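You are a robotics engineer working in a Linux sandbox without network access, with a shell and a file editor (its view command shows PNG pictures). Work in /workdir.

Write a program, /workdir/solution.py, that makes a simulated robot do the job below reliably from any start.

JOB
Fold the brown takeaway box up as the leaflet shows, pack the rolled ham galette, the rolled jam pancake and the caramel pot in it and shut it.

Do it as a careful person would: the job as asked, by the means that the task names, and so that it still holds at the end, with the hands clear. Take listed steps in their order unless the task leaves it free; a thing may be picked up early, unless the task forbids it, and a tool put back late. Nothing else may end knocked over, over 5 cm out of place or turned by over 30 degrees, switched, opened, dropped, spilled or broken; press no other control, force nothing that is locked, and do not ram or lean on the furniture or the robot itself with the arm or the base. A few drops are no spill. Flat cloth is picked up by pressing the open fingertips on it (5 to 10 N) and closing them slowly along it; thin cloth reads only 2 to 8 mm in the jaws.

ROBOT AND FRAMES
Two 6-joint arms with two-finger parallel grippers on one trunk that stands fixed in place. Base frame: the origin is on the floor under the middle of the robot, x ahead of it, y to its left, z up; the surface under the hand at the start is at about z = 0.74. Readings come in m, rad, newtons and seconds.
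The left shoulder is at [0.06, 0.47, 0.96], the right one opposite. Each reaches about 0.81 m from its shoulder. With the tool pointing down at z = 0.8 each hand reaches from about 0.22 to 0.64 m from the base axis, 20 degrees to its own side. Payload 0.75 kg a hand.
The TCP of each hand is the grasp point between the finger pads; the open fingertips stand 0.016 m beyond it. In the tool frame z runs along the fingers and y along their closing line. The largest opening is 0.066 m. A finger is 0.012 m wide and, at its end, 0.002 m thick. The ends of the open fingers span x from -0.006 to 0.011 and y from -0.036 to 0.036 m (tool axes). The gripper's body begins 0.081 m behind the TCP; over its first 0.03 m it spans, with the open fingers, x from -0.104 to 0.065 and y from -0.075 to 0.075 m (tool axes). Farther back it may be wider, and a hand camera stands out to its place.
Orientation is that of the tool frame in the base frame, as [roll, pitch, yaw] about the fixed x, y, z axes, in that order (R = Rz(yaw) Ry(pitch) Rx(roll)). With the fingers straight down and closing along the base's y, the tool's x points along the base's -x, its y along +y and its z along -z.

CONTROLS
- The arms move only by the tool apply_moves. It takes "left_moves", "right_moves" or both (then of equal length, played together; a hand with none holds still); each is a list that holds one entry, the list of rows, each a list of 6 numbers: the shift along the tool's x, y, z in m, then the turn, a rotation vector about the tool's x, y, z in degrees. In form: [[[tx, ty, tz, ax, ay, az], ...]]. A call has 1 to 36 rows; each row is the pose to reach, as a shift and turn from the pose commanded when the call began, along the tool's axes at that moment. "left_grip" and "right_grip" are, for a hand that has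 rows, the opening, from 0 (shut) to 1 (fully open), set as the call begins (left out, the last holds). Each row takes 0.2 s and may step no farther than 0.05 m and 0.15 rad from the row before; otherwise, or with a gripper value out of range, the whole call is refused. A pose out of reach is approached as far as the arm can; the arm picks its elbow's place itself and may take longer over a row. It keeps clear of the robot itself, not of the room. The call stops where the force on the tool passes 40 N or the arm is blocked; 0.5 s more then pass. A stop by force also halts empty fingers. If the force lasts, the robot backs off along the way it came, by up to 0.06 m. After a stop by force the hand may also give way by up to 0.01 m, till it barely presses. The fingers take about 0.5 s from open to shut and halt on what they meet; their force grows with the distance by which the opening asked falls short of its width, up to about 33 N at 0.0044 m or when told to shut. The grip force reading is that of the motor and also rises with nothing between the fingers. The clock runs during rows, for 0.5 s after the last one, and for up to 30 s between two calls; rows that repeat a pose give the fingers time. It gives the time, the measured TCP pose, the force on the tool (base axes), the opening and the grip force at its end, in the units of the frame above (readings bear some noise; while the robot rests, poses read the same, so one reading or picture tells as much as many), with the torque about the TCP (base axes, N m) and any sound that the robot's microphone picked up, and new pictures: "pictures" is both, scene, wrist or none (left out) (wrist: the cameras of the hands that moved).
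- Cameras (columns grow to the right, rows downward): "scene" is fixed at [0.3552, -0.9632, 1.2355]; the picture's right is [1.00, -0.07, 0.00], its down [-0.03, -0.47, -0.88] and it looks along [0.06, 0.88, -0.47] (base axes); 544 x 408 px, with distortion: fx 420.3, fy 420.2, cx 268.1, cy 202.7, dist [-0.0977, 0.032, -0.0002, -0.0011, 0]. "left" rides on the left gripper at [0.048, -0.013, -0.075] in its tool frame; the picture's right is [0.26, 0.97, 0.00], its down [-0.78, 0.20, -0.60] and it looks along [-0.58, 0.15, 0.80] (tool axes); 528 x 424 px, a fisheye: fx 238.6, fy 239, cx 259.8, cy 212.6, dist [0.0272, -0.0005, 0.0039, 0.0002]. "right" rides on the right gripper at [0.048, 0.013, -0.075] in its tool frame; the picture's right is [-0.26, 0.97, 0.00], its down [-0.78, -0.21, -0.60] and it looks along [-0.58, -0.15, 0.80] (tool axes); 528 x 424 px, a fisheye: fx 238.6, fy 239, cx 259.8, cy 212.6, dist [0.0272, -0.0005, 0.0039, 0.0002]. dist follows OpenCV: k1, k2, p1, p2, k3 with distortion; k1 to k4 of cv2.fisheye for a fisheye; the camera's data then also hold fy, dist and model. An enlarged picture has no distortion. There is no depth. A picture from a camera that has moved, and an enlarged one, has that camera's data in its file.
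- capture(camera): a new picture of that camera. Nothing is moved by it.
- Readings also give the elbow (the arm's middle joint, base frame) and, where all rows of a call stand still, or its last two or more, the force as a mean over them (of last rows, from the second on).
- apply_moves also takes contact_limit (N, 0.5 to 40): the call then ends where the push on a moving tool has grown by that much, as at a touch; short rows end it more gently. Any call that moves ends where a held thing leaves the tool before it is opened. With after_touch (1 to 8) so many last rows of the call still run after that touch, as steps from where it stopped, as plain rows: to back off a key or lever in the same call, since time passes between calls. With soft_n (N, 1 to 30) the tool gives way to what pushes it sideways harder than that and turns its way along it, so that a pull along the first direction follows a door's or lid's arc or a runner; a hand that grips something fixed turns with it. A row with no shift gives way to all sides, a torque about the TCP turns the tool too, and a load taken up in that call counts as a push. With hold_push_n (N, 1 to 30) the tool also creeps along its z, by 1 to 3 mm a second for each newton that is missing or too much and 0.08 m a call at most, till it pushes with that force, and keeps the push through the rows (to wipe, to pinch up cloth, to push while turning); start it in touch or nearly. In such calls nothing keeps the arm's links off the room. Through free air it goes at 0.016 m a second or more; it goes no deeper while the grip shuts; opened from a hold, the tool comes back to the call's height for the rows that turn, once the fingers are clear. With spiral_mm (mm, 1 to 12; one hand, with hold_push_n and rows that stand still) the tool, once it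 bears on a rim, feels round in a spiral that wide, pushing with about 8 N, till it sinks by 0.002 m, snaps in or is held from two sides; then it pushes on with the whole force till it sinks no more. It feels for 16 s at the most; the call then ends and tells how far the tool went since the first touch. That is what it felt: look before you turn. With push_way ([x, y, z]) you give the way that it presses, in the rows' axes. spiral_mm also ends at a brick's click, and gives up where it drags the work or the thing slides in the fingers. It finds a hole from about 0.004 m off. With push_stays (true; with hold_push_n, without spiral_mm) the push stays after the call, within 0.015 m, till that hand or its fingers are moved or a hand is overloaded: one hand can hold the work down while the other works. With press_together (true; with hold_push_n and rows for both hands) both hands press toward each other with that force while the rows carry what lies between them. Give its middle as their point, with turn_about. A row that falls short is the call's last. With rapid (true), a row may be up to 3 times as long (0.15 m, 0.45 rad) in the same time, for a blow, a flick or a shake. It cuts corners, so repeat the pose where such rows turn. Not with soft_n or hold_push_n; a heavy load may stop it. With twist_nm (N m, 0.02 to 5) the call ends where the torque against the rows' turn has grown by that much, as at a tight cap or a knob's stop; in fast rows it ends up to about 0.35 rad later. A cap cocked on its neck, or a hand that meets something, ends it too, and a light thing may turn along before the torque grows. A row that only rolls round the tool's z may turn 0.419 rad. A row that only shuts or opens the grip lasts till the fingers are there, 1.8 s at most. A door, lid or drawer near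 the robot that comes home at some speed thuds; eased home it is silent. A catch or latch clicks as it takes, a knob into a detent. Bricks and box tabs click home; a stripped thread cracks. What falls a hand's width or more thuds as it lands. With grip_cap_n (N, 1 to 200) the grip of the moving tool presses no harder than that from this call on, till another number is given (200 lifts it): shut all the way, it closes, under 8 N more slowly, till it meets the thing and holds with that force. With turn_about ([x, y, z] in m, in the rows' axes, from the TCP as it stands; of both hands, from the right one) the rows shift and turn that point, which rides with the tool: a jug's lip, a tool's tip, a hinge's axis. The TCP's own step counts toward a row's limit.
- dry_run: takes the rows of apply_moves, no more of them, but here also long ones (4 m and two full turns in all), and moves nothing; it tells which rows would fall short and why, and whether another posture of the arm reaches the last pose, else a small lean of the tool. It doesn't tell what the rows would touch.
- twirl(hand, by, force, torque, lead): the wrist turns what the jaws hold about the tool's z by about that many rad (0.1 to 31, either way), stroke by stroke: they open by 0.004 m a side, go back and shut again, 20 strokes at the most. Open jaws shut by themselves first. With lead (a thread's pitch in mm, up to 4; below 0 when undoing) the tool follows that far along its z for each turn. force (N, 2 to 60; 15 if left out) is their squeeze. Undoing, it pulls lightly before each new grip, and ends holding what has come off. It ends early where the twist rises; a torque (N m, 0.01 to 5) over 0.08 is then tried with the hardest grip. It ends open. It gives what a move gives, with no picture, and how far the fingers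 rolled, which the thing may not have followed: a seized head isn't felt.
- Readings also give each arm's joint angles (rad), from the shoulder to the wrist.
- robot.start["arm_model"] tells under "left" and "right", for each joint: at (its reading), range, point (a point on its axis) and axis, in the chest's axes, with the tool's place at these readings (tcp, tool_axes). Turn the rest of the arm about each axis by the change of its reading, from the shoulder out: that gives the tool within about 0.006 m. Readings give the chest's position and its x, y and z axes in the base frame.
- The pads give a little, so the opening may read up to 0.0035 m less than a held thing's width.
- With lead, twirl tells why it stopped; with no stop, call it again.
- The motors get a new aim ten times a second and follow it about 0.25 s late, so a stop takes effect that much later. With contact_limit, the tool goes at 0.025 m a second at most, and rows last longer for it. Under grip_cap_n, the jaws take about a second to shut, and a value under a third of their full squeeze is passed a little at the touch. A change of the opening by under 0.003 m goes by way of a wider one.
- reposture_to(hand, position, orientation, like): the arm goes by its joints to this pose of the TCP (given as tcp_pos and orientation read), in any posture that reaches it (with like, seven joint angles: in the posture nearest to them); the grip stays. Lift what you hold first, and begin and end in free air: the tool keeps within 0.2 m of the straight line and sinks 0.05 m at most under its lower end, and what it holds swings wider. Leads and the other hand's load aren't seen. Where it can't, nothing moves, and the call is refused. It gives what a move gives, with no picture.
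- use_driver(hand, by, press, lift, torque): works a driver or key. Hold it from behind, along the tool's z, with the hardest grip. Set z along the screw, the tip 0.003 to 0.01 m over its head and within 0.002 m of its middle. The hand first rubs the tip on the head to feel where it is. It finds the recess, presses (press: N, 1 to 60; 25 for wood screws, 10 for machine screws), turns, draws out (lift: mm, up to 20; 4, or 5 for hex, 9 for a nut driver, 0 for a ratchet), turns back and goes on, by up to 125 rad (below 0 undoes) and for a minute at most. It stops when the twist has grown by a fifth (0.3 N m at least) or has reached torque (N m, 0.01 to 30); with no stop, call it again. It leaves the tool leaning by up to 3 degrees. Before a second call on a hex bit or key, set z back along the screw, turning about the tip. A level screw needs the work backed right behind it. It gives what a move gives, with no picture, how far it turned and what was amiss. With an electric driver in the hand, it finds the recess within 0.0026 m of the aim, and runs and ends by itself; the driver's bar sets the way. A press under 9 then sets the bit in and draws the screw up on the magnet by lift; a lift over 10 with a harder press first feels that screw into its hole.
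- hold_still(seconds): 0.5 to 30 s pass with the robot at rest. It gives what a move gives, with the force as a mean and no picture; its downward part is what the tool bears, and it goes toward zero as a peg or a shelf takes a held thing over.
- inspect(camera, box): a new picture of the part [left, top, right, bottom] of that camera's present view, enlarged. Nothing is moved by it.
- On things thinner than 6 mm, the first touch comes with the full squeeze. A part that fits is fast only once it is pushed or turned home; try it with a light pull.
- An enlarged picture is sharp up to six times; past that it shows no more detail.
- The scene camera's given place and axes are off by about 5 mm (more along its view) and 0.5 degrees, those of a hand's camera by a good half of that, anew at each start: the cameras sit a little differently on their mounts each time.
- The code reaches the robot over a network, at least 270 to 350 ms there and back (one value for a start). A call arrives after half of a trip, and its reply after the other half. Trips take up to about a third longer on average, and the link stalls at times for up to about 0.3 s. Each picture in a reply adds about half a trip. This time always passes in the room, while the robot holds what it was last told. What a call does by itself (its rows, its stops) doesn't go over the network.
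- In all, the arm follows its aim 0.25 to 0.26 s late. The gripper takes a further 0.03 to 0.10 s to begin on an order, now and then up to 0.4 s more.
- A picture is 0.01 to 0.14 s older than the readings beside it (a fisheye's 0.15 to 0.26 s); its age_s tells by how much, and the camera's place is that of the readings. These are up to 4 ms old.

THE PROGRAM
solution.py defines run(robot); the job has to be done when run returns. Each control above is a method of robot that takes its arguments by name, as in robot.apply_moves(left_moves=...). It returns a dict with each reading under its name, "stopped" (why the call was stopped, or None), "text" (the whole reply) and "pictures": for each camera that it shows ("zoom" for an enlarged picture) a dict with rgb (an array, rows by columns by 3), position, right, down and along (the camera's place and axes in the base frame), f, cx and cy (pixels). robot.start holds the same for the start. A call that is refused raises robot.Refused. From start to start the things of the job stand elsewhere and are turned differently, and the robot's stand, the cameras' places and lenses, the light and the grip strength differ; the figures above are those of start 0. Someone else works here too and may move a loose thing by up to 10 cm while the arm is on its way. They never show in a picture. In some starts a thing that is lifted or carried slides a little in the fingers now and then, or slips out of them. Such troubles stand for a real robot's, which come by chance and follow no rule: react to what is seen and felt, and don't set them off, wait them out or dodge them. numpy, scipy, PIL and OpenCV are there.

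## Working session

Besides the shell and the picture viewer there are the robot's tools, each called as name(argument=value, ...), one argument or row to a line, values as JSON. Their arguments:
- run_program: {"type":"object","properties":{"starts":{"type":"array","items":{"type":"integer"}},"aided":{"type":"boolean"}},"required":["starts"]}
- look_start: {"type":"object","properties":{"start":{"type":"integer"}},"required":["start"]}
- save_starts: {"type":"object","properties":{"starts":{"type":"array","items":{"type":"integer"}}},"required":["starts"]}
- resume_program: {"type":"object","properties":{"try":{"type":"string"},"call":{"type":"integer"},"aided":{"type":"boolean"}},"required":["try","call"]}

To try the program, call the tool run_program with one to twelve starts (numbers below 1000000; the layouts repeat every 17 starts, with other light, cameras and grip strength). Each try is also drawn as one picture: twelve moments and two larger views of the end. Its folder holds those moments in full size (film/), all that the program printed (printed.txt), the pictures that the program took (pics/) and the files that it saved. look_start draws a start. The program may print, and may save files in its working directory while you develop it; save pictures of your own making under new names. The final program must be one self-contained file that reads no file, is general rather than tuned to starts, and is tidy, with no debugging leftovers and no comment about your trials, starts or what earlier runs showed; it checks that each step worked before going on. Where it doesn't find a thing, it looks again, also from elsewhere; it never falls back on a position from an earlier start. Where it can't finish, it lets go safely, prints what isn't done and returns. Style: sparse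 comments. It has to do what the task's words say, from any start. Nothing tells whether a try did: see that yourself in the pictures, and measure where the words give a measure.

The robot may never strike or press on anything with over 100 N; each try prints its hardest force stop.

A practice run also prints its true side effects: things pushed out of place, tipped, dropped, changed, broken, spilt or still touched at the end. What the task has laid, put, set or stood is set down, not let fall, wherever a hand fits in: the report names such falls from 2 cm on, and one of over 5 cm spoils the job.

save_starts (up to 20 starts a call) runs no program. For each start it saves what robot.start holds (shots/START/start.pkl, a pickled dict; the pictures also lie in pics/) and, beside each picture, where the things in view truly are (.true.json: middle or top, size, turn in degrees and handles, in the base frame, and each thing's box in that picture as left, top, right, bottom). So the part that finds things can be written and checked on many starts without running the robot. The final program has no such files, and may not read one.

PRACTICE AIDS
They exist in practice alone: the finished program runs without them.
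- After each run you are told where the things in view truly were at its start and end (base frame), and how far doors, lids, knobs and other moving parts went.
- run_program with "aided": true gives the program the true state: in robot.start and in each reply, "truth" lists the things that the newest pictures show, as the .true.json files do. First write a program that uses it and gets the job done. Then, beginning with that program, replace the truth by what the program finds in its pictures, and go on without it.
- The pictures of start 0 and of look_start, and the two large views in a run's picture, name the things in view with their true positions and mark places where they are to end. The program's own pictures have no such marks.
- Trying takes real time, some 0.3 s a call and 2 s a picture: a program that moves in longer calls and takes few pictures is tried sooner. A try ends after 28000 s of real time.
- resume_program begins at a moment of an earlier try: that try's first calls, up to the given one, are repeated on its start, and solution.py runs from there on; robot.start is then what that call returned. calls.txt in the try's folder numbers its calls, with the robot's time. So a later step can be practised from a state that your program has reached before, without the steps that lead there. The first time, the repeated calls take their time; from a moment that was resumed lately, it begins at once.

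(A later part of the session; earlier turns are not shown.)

View /tmp/m.png

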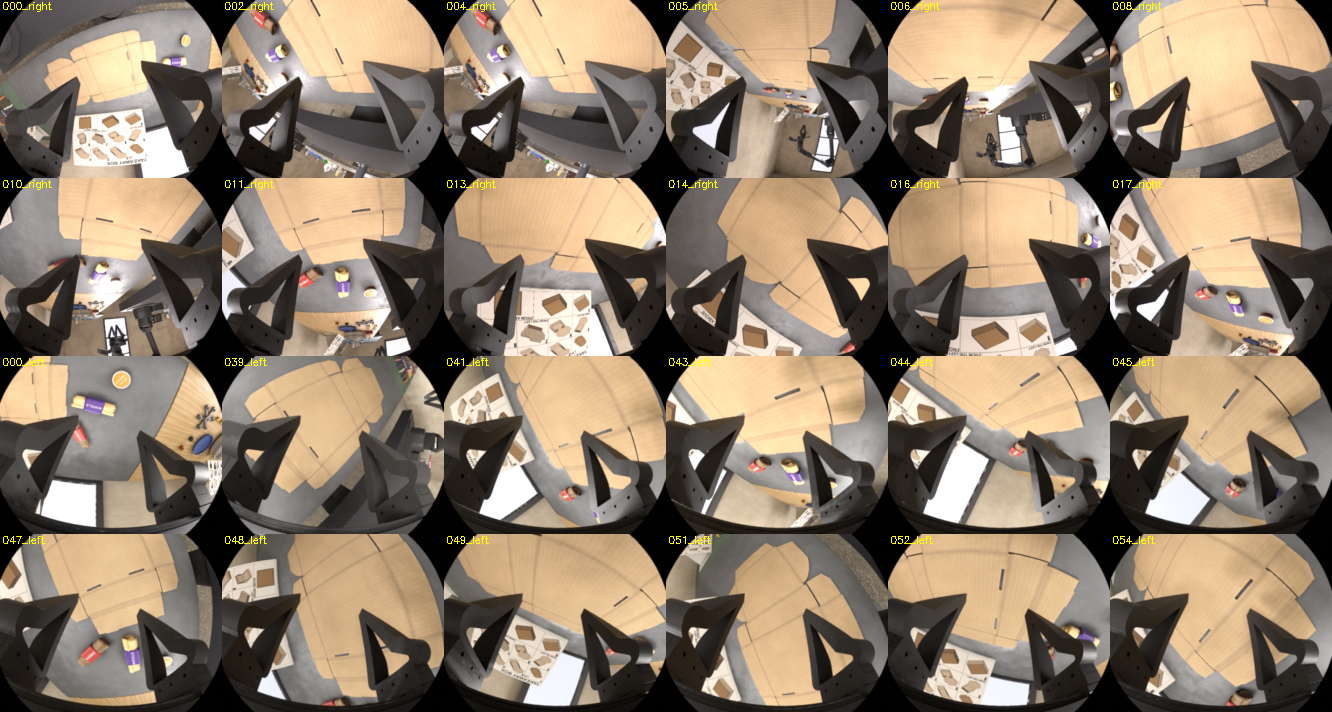

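```bash
cd /workdir; ls; wc -l *.py
```

```text
bak
cal.pkl
calib.pkl
core.py
dev.py
exp.py
flat.py
hold.py
kin.py
l2.sh
last.sh
lg.py
lib0.py
mk.sh
mont.py
pics
rect0.py
runs
shots
solution.py
start0
steps.py
stiff.py
t.py
t2.py
t3.py
t4.py
t5.py
t6.py
vis.py
  290 core.py
  105 dev.py
    5 exp.py
   32 flat.py
    7 hold.py
   25 kin.py
   13 lg.py
   43 lib0.py
    7 mont.py
   19 rect0.py
  720 solution.py
  320 steps.py
   25 stiff.py
   29 t.py
   29 t2.py
   13 t3.py
   17 t4.py
    8 t5.py
   14 t6.py
   24 vis.py
 1745 total
```

```bash
cd /workdir; cat core.py
```

```text
import re

import cv2
import numpy as np
from scipy.optimize import least_squares
from scipy.spatial.transform import Rotation

HANDS = ("left", "right")
UP = np.array([0.0, 0.0, 1.0])
OPENING = 0.066
TIP = np.array([0.0025, 0.0, 0.016])
STIFFNESS = np.array([350.0, 250.0, 250.0, 80.0, 110.0, 30.0])


class Failed(Exception):
    pass


class Stopped(Failed):
    pass


def unit(v):
    v = np.asarray(v, float)
    return v / np.linalg.norm(v)


def rot(v):
    return cv2.Rodrigues(np.asarray(v, float))[0]


def log(R):
    return Rotation.from_matrix(R).as_rotvec()


def rx(a):
    c, s = np.cos(a), np.sin(a)
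    return np.array([[1, 0, 0], [0, c, -s], [0, s, c]])


def ry(a):
    c, s = np.cos(a), np.sin(a)
    return np.array([[c, 0, s], [0, 1, 0], [-s, 0, c]])


def rz(a):
    c, s = np.cos(a), np.sin(a)
    return np.array([[c, -s, 0], [s, c, 0], [0, 0, 1]])


def frame(z, y):
    z = unit(z)
    y = unit(y - z * (z @ y))
    return np.column_stack([np.cross(y, z), y, z])


def read_pose(reply, hand):
    R = Rotation.from_euler("xyz", reply[hand + "_orientation"]).as_matrix()
    return np.array(reply[hand + "_tcp_pos"], float), R


def hand_balls():
    """Spheres (tool frame) that cover the gripper's body, its cameras and the wrist."""
    balls = [(x, y, -93, 14) for x in (-8, 8) for y in range(-63, 64, 18)]
    balls += [(0, 0, z, 36) for z in range(-125, -215, -25)]
    balls += [(50, y, -82, 18) for y in (-12, 12)]
    balls += [(x, y, -115, 22) for x in (-45, -68, -90) for y in (-6, 6)]
    return np.array(balls) / 1000


def finger_balls():
    """Spheres that cover the finger on the tool's +y, from its pad outward."""
    balls = []
    for back in (6, 14, 24, 36, 50, 66, 82):
        r = min(1.5 + 0.47 * back, 26) / 2
        half = min(5.5 + 0.34 * back, 27)
        balls += [(x + 2.5 * (back < 40), r, 16 - back, r) for x in (r - half, 0, half - r)]
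    return np.array(balls) / 1000


BODY, FINGER = hand_balls(), finger_balls()


class Arm:
    """Kinematics, calibration and servo state of one arm."""

    def __init__(self, start, hand):
        model = start["arm_model"][hand]
        P = np.array(model["point"])
        self.hand = hand
        self.shoulder = P[1] + np.round(start["chest position"], 3)
        self.upper = np.linalg.norm(P[3] - P[1])
        self.fore = np.linalg.norm(P[5] - P[3])
        self.tool = np.linalg.norm(model["tcp"] - P[5])
        out = unit((P[5] - P[1]) * [1, 1, 0])
        self.limits = np.delete(model["range"], 2, 0)
        self.bend = np.arctan2((P[3] - P[1]) @ out, (P[3] - P[1])[2]) - model["at"][1]
        # joint zeros (6), camera mount (6), arm base (6)
        self.cal = np.zeros(18)
        self.bias = np.zeros(6)
        self.width = start[hand + "_gripper_width"]
        self.resync(start)

    def resync(self, reply):
        self.cmd = read_pose(reply, self.hand)
        self.aim = self.q = self.ik(*self.cmd)
        self.way = np.zeros(6)
        self.push = np.zeros(3)

    def chain(self, q):
        A = rz(q[0])
        elbow = self.shoulder + A @ ry(q[1] + self.bend)[:, 2] * self.upper
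        F = A @ ry(q[1] + q[2])
        wrist = elbow + F[:, 2] * self.fore
        R = F @ rz(q[3]) @ ry(q[4]) @ rz(q[5])
        return wrist + R[:, 2] * self.tool, R, elbow, wrist

    def ik(self, p, R):
        a, b = self.upper, self.fore
        d = p - R[:, 2] * self.tool - self.shoulder
        drop = np.arccos(d[2] / np.linalg.norm(d))
        L = min(np.linalg.norm(d), a + b - 1e-5)
        upper = drop - np.arccos((a * a + L * L - b * b) / (2 * a * L))
        fore = drop + np.arccos((b * b + L * L - a * a) / (2 * b * L))
        waist = np.arctan2(d[1], d[0])
        M = (rz(waist) @ ry(fore)).T @ R
        return np.array([waist, upper - self.bend, fore - upper + self.bend, np.arctan2(M[1, 2], M[0, 2]),
                         np.arccos(np.clip(M[2, 2], -1, 1)), np.arctan2(M[2, 1], -M[2, 0])])

    def pose(self, q=None, cal=None):
        """Where the TCP truly is at these joint readings."""
        cal = self.cal if cal is None else cal
        p, R = self.chain((self.q if q is None else q) + cal[:6])[:2]
        B = rot(cal[12:15])
        return B @ (p - self.shoulder) + self.shoulder + cal[15:], B @ R

    def tip(self, q=None):
        p, R = self.pose(q)
        return p + R @ TIP

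    def solve(self, p, R):
        B = rot(self.cal[12:15]).T
        return self.ik(B @ (p - self.shoulder - self.cal[15:]) + self.shoulder, B @ R) - self.cal[:6]

    def balls(self, q, width):
        p, R = self.pose(q)
        finger = FINGER + [0, width / 2, 0, 0]
        hand = np.vstack([finger, finger * [1, -1, 1, 1], BODY])
        hand[:, :3] = hand[:, :3] @ R.T + p
        elbow, wrist = self.chain(q + self.cal[:6])[2:]
        return np.vstack([hand, np.column_stack([np.linspace(elbow, wrist, 9), np.full(9, 0.036)])])

    def room(self, q):
        """Least distance of the joints from their limits and from the stretched elbow."""
        return min((q - self.limits[:, 0]).min(), (self.limits[:, 1] - q).min(), q[2] - self.bend - 0.2)

    def lead(self, q, way):
        """How far the command has to run ahead of the joints against friction, sag and the push."""
        p, R, elbow, wrist = self.chain(q)
        out = rz(q[0])[:, 0]
        e, w, t = ((x - self.shoulder) @ out for x in (elbow, wrist, wrist + 0.07 * R[:, 2]))
        load = 9.8 * (0.91 * e + 0.375 * w + 0.75 * t)
        friction = np.array([2, 2 * load + 1, 8, 4, 5, 4])
        sag = np.array([0, -2 - 4.2 * max(load - 5.5, 0), 1.5 * (load - 5.5), 0, 0, 0])
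        side = rz(q[0])[:, 1]
        F = rz(q[0]) @ ry(q[1] + q[2])
        axes = np.array([UP, side, side, F[:, 2], F @ rz(q[3])[:, 1], R[:, 2]])
        levers = p + R @ TIP - np.array([self.shoulder, self.shoulder, elbow, wrist, wrist, wrist])
        give = np.cross(axes, levers) @ self.push / STIFFNESS
        return 1e-3 * (friction * way + sag) + self.bias + give

    def order(self, q, push):
        self.way = np.clip(self.way + (q - self.aim) / 0.0015, -1, 1)
        self.aim, self.push = q, push
        self.cmd = self.chain(q + self.lead(q, self.way))[:2]
        return self.cmd


class Hands:
    """Moves both arms along paths of true poses."""

    def __init__(self, robot):
        self.robot = robot
        self.arms = {h: Arm(robot.start, h) for h in HANDS}
        self.reply = robot.start

    def call(self, name, **args):
        reply = getattr(self.robot, name)(**args)
        if "left_tcp_pos" in reply:
            self.reply = reply
            for hand, arm in self.arms.items():
                arm.q = arm.ik(*read_pose(reply, hand))
        return reply

    def move(self, paths, step=0.02, turn=0.1, **args):
        """Straight lines through (position, axes[, push]); the hands pass their n-th poses together."""
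        paths = {h: p if isinstance(p, list) else [p] for h, p in paths.items()}
        at = {h: (*a.pose(a.aim), a.push) for h, a in self.arms.items()}
        rows = {h: [] for h in paths}
        for i in range(max(map(len, paths.values()))):
            to = {h: (*p[min(i, len(p) - 1)], np.zeros(3))[:3] for h, p in paths.items()}
            legs = {h: (to[h][0] - at[h][0], log(at[h][1].T @ to[h][1]), to[h][2] - at[h][2]) for h in paths}
            n = max((np.linalg.norm(leg, axis=1) / [step, turn, 6.0]).max() for leg in legs.values())
            n = max(1, int(np.ceil(n - 1e-6)))
            for h, (d, w, df) in legs.items():
                p, R, f = at[h]
                rows[h] += [(self.arms[h].solve(p + d * t, R @ rot(w * t)), f + df * t) for t in np.arange(1, n + 1) / n]
            at = to
        return self.play(rows, **args)

    def swing(self, goals, **args):
        """Straight lines of the fingertips through free air; the wrist turns by its joints."""
        ends = {h: self.arms[h].solve(*g[:2]) for h, g in goals.items()}
        tips = {h: (self.arms[h].tip(self.arms[h].aim), g[0] + g[1] @ TIP) for h, g in goals.items()}
        n = 2 + int(max(max(np.abs(ends[h] - self.arms[h].aim)[[0, 3, 4, 5]].sum() / 0.12,
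                            np.linalg.norm(tips[h][1] - tips[h][0]) / 0.03) for h in goals))
        rows = {h: [] for h in goals}
        for h, (a, b) in tips.items():
            arm = self.arms[h]
            for t in np.append(np.arange(1, n) / n, [1 - 0.3 / n, 1]):
                R = arm.pose(arm.aim + (ends[h] - arm.aim) * t)[1]
                rows[h].append((arm.solve(a + (b - a) * t - R @ TIP, R), np.zeros(3)))
        return self.play(rows, free=True, **args)

    def play(self, rows, wait=0, free=False, grip=None, **args):
        count = max(map(len, rows.values())) + wait
        rows = {h: r + [r[-1]] * (count - len(r)) for h, r in rows.items()}
        for h, r in rows.items():
            if min(self.arms[h].room(q) for q, _ in r) < 0:
                raise Failed(f"the {h} arm does not reach {min((q for q, _ in r), key=self.arms[h].room).round(2)}")
        begin = {h: self.arms[h].cmd for h in rows}
        orders = {h: [] for h in rows}
        for i in range(count):
            legs = {}
            for h in rows:
                p0, R0 = self.arms[h].cmd
                p, R = self.arms[h].order(*rows[h][i])
                legs[h] = p0, R0, p - p0, log(R0.T @ R)
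            n = 1 + int(max((np.linalg.norm(leg[2:], axis=1) / [0.048, 0.145]).max() for leg in legs.values()))
            for h, (p0, R0, d, w) in legs.items():
                orders[h] += [(p0 + d * t, R0 @ rot(w * t)) for t in np.arange(1, n + 1) / n]
        for h, width in (grip or {}).items():
            self.arms[h].width = width
            args[h + "_grip"] = float(np.clip(width / OPENING, 0, 1))
        reply = self.send(begin, orders, **args)
        if free:
            for h in rows:
                arm = self.arms[h]
                arm.bias += 0.6 * np.clip(arm.aim - arm.q, -0.012, 0.012)
        return reply

    def send(self, begin, orders, carrying=False, pictures=None, **args):
        """Card that leaves the fingers while it is folded is no reason to stop, unless it was being carried."""
        for _ in range(12):
            request = dict(args)
            last = max(map(len, orders.values())) <= 36
            if pictures and last:
                request["pictures"] = pictures
            for h, (p0, R0) in begin.items():
                request[h + "_moves"] = [[np.append(R0.T @ (p - p0), np.degrees(log(R0.T @ R))).tolist()
                                          for p, R in orders[h][:36]]]
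            reply = self.call("apply_moves", **request)
            stop = reply["stopped"]
            if stop and "held thing" in stop and not carrying:
                row = re.search(r"row (\d+)", stop)
                done = max(int(row[1]) - 2, 0) if row else len(orders[h][:36]) - 1
                orders = {h: orders.get(h, [arm.cmd] * max(map(len, orders.values())))[done:] for h, arm in self.arms.items()}
                begin = {h: read_pose(reply, h) for h in HANDS}
            elif stop or "out of reach" in reply["text"]:
                for h in HANDS if stop else orders:
                    self.arms[h].resync(reply)
                raise Stopped(stop or "a pose was out of reach")
            elif last:
                return reply
            else:
                begin = {h: o[35] for h, o in orders.items()}
                orders = {h: o[36:] for h, o in orders.items()}
        for arm in self.arms.values():
            arm.resync(reply)
        raise Stopped("a move kept stopping")

    def settle(self, *hands, tol=0.0012, tries=2):
        for _ in range(tries):
            off = [a for a in map(self.arms.get, hands) if np.linalg.norm(a.pose()[0] - a.pose(a.aim)[0]) > tol]
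            if not off:
                return
            rows = {a.hand: [(a.aim, a.push)] for a in off}
            for a in off:
                a.aim = a.q
            self.play(rows, free=True, wait=1)
```

```bash
cd /workdir; cat steps.py
```

```text
U, V = np.eye(3)[:2]
rad = np.radians


def tool(jaws, lean_u=0.0, lean_v=0.0):
    """Fingers down and closing along the bearing `jaws`; the wrist leans toward +u and +v (degrees)."""
    upright = frame(-UP, rz(rad(jaws))[:, 0])
    a, b = ry(rad(lean_u)), rx(-rad(lean_v))
    return (a @ b if abs(upright[0, 1]) > 0.7 else b @ a) @ upright


def finger(R, toward, width=OPENING):
    """The fingertip that lies on the given side, in the tool frame."""
    return TIP + [0, np.sign(R[:, 1] @ toward) * width / 2, 0]


def turned(point, axis, centre, degrees):
    return np.add(centre, rot(axis * rad(degrees)) @ np.subtract(point, centre))


def along_chain(start, way, lengths, angles):
    """End point and outward normal of panels that hinge one on the other."""
    p, total = np.array(start, float), 0.0
    for length, angle in zip(lengths, angles):
        total += rad(angle)
        p = p + length * (way * np.cos(total) + UP * np.sin(total))
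    return p, way * np.sin(total) - UP * np.cos(total)


class Folder(Hands):
    def at(self, uvz, R, point=TIP, push=(0, 0, 0)):
        """The tool pose that puts a point of the tool at a place of the box frame (mm)."""
        B = rz(self.box[2])
        return np.array([*self.box[:2], 0.74]) + B @ uvz / 1000 - B @ R @ point, B @ R, B @ np.array(push, float)

    def rise(self, hand, height, **args):
        arm = self.arms[hand]
        p, R = arm.pose(arm.aim)
        self.move({hand: (p + UP * max(0.74 + height / 1000 - arm.tip(arm.aim)[2], 0), R)}, **args)

    def press_floor(self, hand, u, v, R, force=13):
        self.swing({hand: self.at((u, v, 75), R)}, grip={hand: 0})
        self.move({hand: [self.at((u, v, z), R) for z in (20, 10, 5)] + [self.at((u, v, 3), R, push=-force * UP)]})

    def pinch_ear(self, s):
        """The outer finger shoves the back ear's edge, which puts the inner one over the slit beside the ear."""
        h, width = "right", 0.048
        outer = finger(tool(180), s * U, width)
        pose = lambda u, z, lean, force=0: self.at((s * (144.5 + u), -104, z), tool(180, s * lean), outer, -force * UP)
        self.swing({h: pose(5, 25, 5)}, grip={h: width}, grip_cap_n=200)
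        self.move({h: pose(5, 7, 5)}, step=0.006, free=True)
        path = [pose(5, 0, 5, 2), pose(-2.5, 0, 5, 2), pose(-5, -0.5, 1, 3), pose(-5, -1.5, 0, 4)]
        self.move({h: path}, step=0.002, turn=0.02)
        self.move({h: path[-1]}, grip={h: 0.042}, wait=1)
        self.box = self.box - [*(rz(self.box[2]) @ U * s * 0.005)[:2], 0]
        self.mark("pinch", h)

    def drag(self, hand, goal, lift=0.004):
        arm = self.arms[hand]
        p, R = arm.pose()
        here = np.array([*self.box[:2], 0])
        path = []
        for t in np.linspace(0, 1, 6):
            x, y, turn = (np.array(goal) - self.box) * t
            path.append((here + [x, y, lift] + rz(turn) @ (p - here), rz(turn) @ R))
        self.box = np.array(goal, float)
        self.move({hand: path + [(path[-1][0] - lift * UP, path[-1][1])]}, step=0.012, turn=0.06)

    def start_side(self, s):
        """Turns the pinched ear about its inner edge, in strokes, which leaves the side wall off the table."""
        h = "right"

        def pose(a, width=0.047, force=4):
            inner = finger(tool(180), -s * U, width)
            return self.at((s * 97.2, -104, -1 + 3 * np.sin(rad(a))), tool(180, -s * a), inner, -force * UP)

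        for top in (30, 42):
            if top > 30:
                self.move({h: pose(0, 0.052)}, grip={h: 0.052}, turn=0.14, wait=1)
                self.move({h: pose(0)}, grip={h: 0.041}, wait=1)
            try:
                self.move({h: [pose(a) for a in np.arange(6, top + 1, 6)]}, turn=0.11)
            except Stopped:
                pass
            self.mark("top", h)
        self.move({h: pose(25, 0.058, 0)}, grip={h: 0.058}, turn=0.14)
        self.rise(h, 70)

    def fold_side(self, s):
        h, v = "right", -30

        def pose(a, force=1.0):
            R = tool(180, -s * np.interp(a, [20, 60, 140], [3, 8, 0]), -25)
            edge, _ = along_chain((s * 94, v, 1.5), s * U, [53], [a])
            face, out = along_chain((s * 94, v, 1.5), s * U, [44], [a])
            p = edge - 9 * UP if a < 90 else face
            return self.at(p + 1.5 * out, R, finger(R, s * U), -out * force * (1 + a / 30))

        p, R, _ = pose(20)
        aside = p + rz(self.box[2]) @ U * s * 0.01
        self.swing({h: (aside + 0.05 * UP, R)}, grip={h: OPENING})
        self.move({h: [(aside, R)] + [pose(a) for a in np.linspace(20, 136, 13)]}, step=0.01, wait=1)
        self.mark("over", h, finger(tool(180), s * U))
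        self.move({h: [pose(a, 0) for a in np.linspace(125, 60, 6)]})
        self.rise(h, 75)

    def take_side(self, hand, s, v, R):
        """Holds a side wall between the fingers, with a fingertip on the floor of the box."""
        self.swing({hand: self.at((s * 104, v, 75), R)}, grip={hand: 0.05})
        self.move({hand: self.at((s * 94, v, 12), R)}, step=0.012, free=True)
        self.move({hand: self.at((s * 94, v, 11), R)}, grip={hand: 0}, wait=3)
        self.move({hand: [self.at((s * 94, v, 6), R), self.at((s * 94, v, 4), R, push=-6 * UP)]}, step=0.003)

    def fold_ear(self, hand, s, e, R, end):
        """One fingertip carries the ear round; then the jaws squeeze it against its side wall."""
        peg = finger(R, s * U)
        hinge = np.array([s * 94, e * 80.7, 40])

        def place(a, r=42):
            way = e * V * np.cos(rad(a)) - s * U * np.sin(rad(a))
            out = s * U * np.cos(rad(a)) + e * V * np.sin(rad(a))
            return hinge + r * way + out * np.interp(a, [-15, 0, 60, 120, 180], [20, 12, 9, 5, 1.5])

        self.swing({hand: self.at(place(-15) + 35 * UP, R, peg)}, grip={hand: OPENING})
        self.move({hand: [self.at(place(a), R, peg) for a in np.linspace(-15, end, 12)]}, step=0.01)
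        self.mark("round", hand, peg)
        self.move({hand: [self.at(place(a), R, peg) for a in np.linspace(end - 15, 60, 5)]})
        self.rise(hand, 75)

    def raise_front(self):
        """The right hand lifts the box, the left one's lower finger gets under the front wall and stands it up."""
        h, u = "left", -72
        holder = self.arms["right"]
        p, Q = holder.pose(holder.aim)

        def pose(v, z, lean, push=(0, 0, 0)):
            R = tool(90, 0, lean)
            return self.at((u, v, z), R, finger(R, V), push)

        def arc(a):
            point, out = along_chain((u, 84, 1.5), V, [45], [a])
            return pose(*(point + 1.5 * out)[1:], np.interp(a, [25, 70], [63, 45]), -4 * out)

        self.swing({h: pose(212, 70, 63)}, grip={h: OPENING})
        self.move({h: pose(212, 14, 63), "right": (p + 0.05 * UP, Q)})
        self.move({h: pose(132, 6, 63)}, step=0.012)
        self.mark("in", h, finger(tool(90), V))
        self.move({"right": [(p + 0.003 * UP, Q), (p, Q, -12 * UP)]}, step=0.01)
        self.mark("under", h, finger(tool(90), V))
        self.move({h: [arc(a) for a in np.linspace(12, 30, 4)]}, step=0.01)
        self.mark("30", h, finger(tool(90), V))
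        self.move({h: [arc(a) for a in np.linspace(40, 90, 6)]}, step=0.01)
        self.mark("up", h, finger(tool(90), V))
        self.move({h: [pose(105, 42, 45), pose(125, 30, 45), pose(180, 80, 45), pose(215, 80, 45)]})

    def roll_front(self):
        h, u = "left", -15

        def pose(v, z, lean, width, push=(0, 0, 0)):
            R = tool(90, 0, lean)
            return self.at((u, v, z), R, finger(R, -V, width), push)

        def over(a, lean, width):
            point, out = along_chain((u, 84, 54.8), V, [45], [a])
            return pose(*(point + 1.5 * out)[1:], lean, width, -5 * out)

        self.swing({h: pose(205, 75, 46, 0)}, grip={h: 0})
        self.move({h: [pose(v, z, 46, 0) for v, z in ((198, 36), (165, 42), (140, 58))]}, step=0.012)
        self.move({h: [pose(118, 79, 46, 0.058)] + [over(a, 46, 0.058) for a in (65, 80, 95, 110, 125, 140)] + [over(160, 34, 0.058)]}, grip={h: 0.058}, step=0.008)
        self.mark("curl", h, finger(tool(90), -V, 0.058))
        rock = [pose(35.5, 58, 22, 0.054, (0, -2, -6)), pose(37, 68, 26, 0.054, (0, -2, -4))]
        self.move({h: rock * 5 + [pose(35.5, 52, 20, 0.054, (0, -2, -6))]}, grip={h: 0.054}, step=0.003)
        self.mark("rocked", h, finger(tool(90), -V, 0.054))
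        self.move({"right": self.at((-94, 0, 4), tool(180, -2, -28), push=-12 * UP)})
        self.mark("eased", h, finger(tool(90), -V, 0.054))
        for z, lean, width, down in ((40, 10, 0.047, 7), (28, 3, 0.039, 6), (22, 0, 0.029, 4), (20, -2, 0.018, 2)):
            self.move({h: pose(85.5 - 1000 * width * np.cos(rad(lean)), z, lean, width, (0, -4, -down))}, grip={h: width}, step=0.005)
            self.mark("roll", h, finger(tool(90), -V, width))
        self.move({h: pose(75.5, 20, -2, 0.01, -3 * V)}, grip={h: 0}, wait=2)
        self.mark("shut", h)
        self.move({h: pose(75.5, 17, -2, 0.01, -12 * UP)}, wait=1)
        self.mark("pressed", h)
        self.move({h: pose(75.5, 20, 0, 0.01)}, grip={h: 0.04})
        self.rise(h, 75)

    def seat_front(self):
        h, R = "right", tool(180, 0, -15)
        self.swing({h: self.at((0, 78, 75), R)}, grip={h: 0.05})
        for f in (12, 22):
            self.move({h: [self.at((0, 78, 62), R), self.at((0, 78, 57), R, push=-f * UP)]}, step=0.004, wait=1)
            self.mark("seat", h)
            self.rise(h, 75)

    def take_front(self):
        h, R = "left", tool(90)
        self.swing({h: self.at((0, 80.7, 80), R)}, grip={h: 0.036})
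        self.move({h: self.at((0, 80.7, 14), R)}, step=0.012, free=True)
        self.move({h: self.at((0, 80.7, 13), R)}, grip={h: 0}, wait=3)

    def raise_back(self):
        h, R = "right", tool(90, 0, -45)
        lower = finger(R, -V)
        holder = self.arms["left"]
        p, Q = holder.pose(holder.aim)

        def pose(a):
            point, out = along_chain((0, -84, 1.5), -V, [np.interp(a, [10, 50], [232, 205])], [a])
            return self.at(point + 1.5 * out, R, lower, -out)

        self.swing({h: self.at((0, -360, 60), R, lower)}, grip={h: OPENING})
        self.move({h: self.at((0, -360, 18), R, lower), "left": (p + 0.075 * UP, Q)})
        self.mark("lifted", h, lower)
        self.move({h: [self.at((0, -315, 18), R, lower), pose(20), pose(25)], "left": [(p + 0.075 * UP, Q), (p + 0.003 * UP, Q), (p, Q, -5 * UP)]}, step=0.012)
        self.mark("under", h, lower)
        self.move({h: [pose(a) for a in np.linspace(35, 98, 7)]})
        self.mark("up", h, lower)
        self.move({h: [pose(a) for a in np.linspace(85, 30, 6)]})
        self.mark("back", h, lower)

    def fold_wing(self, s):
        """The fingers twist the wing up like a fork; then the open jaws tip it over and squeeze it onto the lid."""
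        h = "right"
        flat = tool(180 + 90 * s, 0, -45)
        d, n = unit(UP - V), unit(UP + V)
        splay = rot(n * s * rad(14))

        def lid(angle, x, y=0, far=0):
            point, out = along_chain((s * (89.4 + x), -84, 1.5), -V, [173 + far], [angle])
            return point - y * out

        def fork(a, angle=45, far=0, r=26):
            turn = rot(d * s * rad(a))
            return self.at(lid(angle, 0, 0, far) + turn @ (s * r * U), turn @ splay @ flat)

        def jaws(roll, width, angle, x, far=-4):
            pitch = max(angle - 45 - (76 - roll) / 4, 0)
            R = rx(-rad(pitch)) @ rot(n * s * rad(0.4 * roll - 22)) @ rot(d * s * rad(roll - 90)) @ tool(90, 0, -45)
            return self.at(lid(angle, x, -1.5 - 5 * np.cos(rad(roll)), far), R, finger(R, -n, width))

        self.swing({h: fork(0, 36, 100, 35)}, grip={h: OPENING})
        self.move({h: fork(0, 34)}, free=True)
        self.move({h: fork(0, 34)}, grip={h: 0}, wait=3)
        self.mark("fork", h)
        self.move({h: fork(0)})
        self.move({h: [fork(a) for a in np.linspace(0, 120, 9)]}, grip={h: 0.0035}, turn=0.14)
        self.mark("twisted", h)
        self.move({h: [fork(a) for a in (105, 90, 75)] + [fork(75, 42, 50, 45), fork(90, 42, 110, 45)]}, grip={h: 0.012}, turn=0.14)
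        self.mark("free", h)
        path = [(30, -18, 120), (12, -18, 90), (15, -18, 50), (35, -18, 45), (62, -18, 20), (78, -18), (92, -18)]
        self.move({h: [jaws(26, OPENING, *place) for place in path]}, grip={h: OPENING})
        self.mark("under", h)
        for roll, width, x in ((26, OPENING, -76), (50, 0.052, -58), (90, 0.04, -38)):
            self.move({h: jaws(roll, width, 92, x)}, grip={h: width}, step=0.008)
            self.mark("swept", h)
        self.move({h: jaws(90, 0.006, 92, -34)}, grip={h: 0}, wait=3)
        self.mark("squeezed", h)
        path = [(88, -30), (88, -30), (70, -10), (50, -10), (35, -10), (30, -10, 100)]
        self.move({h: [jaws(90, OPENING, *place) for place in path]}, grip={h: OPENING})
        self.mark("done", h)

    def fold_tuck(self):
        h = "right"

        def pose(lid, a, r=16):
            return self.at(along_chain((0, -84, 1.5), -V, [210, r], [lid, a])[0], tool(90, 0, lid + a - 90))

        self.swing({h: pose(33, 0, 75)}, grip={h: OPENING})
        self.move({h: pose(33, 0)}, free=True)
        self.move({h: pose(33, 0)}, grip={h: 0}, wait=3)
        self.mark("fork", h)
        self.move({h: [pose(40 - a / 8, a) for a in np.linspace(0, 110, 8)]}, turn=0.14)
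        self.mark("twisted", h)
        self.move({h: [pose(30, 90), pose(30, 65), pose(30, 65, 90)]}, grip={h: 0.03}, turn=0.14)
        self.mark("done", h)

    def shut(self):
        """The open right hand rolls the lid over; the left one stops the box from sliding, then tucks the flap in."""
        def corner(lean, v=-85.5, z=40):
            R = tool(90, 0, lean)
            return self.at((0, v, z), R, finger(R, -V), 4 * R[:, 2])

        def stop(v, z, lean, width, push=(0, 0, 0)):
            R = tool(90, 0, lean)
            return self.at((0, v, z), R, finger(R, V, width), push)

        def flap(v, z, force=0, width=0.035):
            R = tool(90, 0, 60)
            return self.at((0, v, z), R, finger(R, UP, width), -force * V)

        under = [(-300, 50), (-245, 68), (-195, 130), (-140, 130)]
        self.swing({"right": self.at((0, -330, 170), tool(90, 0, -55))}, grip={"right": 0})
        self.move({"right": [self.at((0, v, z), tool(90, 0, -55)) for v, z in under]})
        self.mark("under", "right")
        self.move({"right": [corner(-60, -165, 85), corner(-66, -140, 28), corner(-66, -110, 30), corner(-66)]}, grip={"right": OPENING}, step=0.012)
        self.mark("corner", "right")
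        self.move({"left": [stop(86, 14, 0, 0.02), stop(86, 43, 0, 0.02), stop(86, 43, 25, 0.02)]}, grip={"left": 0.02})
        self.move({"left": [stop(86, 43, 55, 0.02)]})
        self.mark("stop", "left")
        self.move({"right": [corner(lean) for lean in np.linspace(-60, -36, 5)]})
        self.mark("half", "right")
        self.move({"left": stop(125, 55, 60, 0.02)})
        self.move({"left": [flap(v, z, 0, OPENING) for v, z in ((125, 120), (125, 160), (87, 160), (87, 135))]}, grip={"left": OPENING})
        self.move({"left": flap(87, 108, 0, OPENING)}, step=0.006)
        self.mark("over", "left", finger(tool(90), -V))
        self.move({"left": [flap(84, 100, 2), flap(80, 95, 3), flap(76, 86, 5), flap(75, 78, 6)]}, grip={"left": 0.035})
        self.mark("folded", "left", finger(tool(90), -V, 0.035))
        self.move({"left": flap(56, 78, 8)}, step=0.005)
        self.mark("pushed", "left", finger(tool(90), -V, 0.035))
        self.move({"left": flap(56, 61, 8), "right": corner(-25)}, step=0.005)
        self.mark("in", "left", finger(tool(90), -V, 0.035))
        self.move({"left": [flap(62, 62, 6), flap(100, 66)], "right": [corner(-21), corner(-16)]}, step=0.006)
        self.mark("down", "right")
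        self.move({"left": [stop(90, 85, 45, 0), stop(60, 80, 40, 0), stop(60, 56, 40, 0, -8 * UP)]}, grip={"left": 0}, step=0.01, wait=1)
        self.mark("pressed", "left")
        self.rise("right", 110)
        self.mark("right off", "left")
        self.rise("left", 110)
        self.mark("shut", "left")
```

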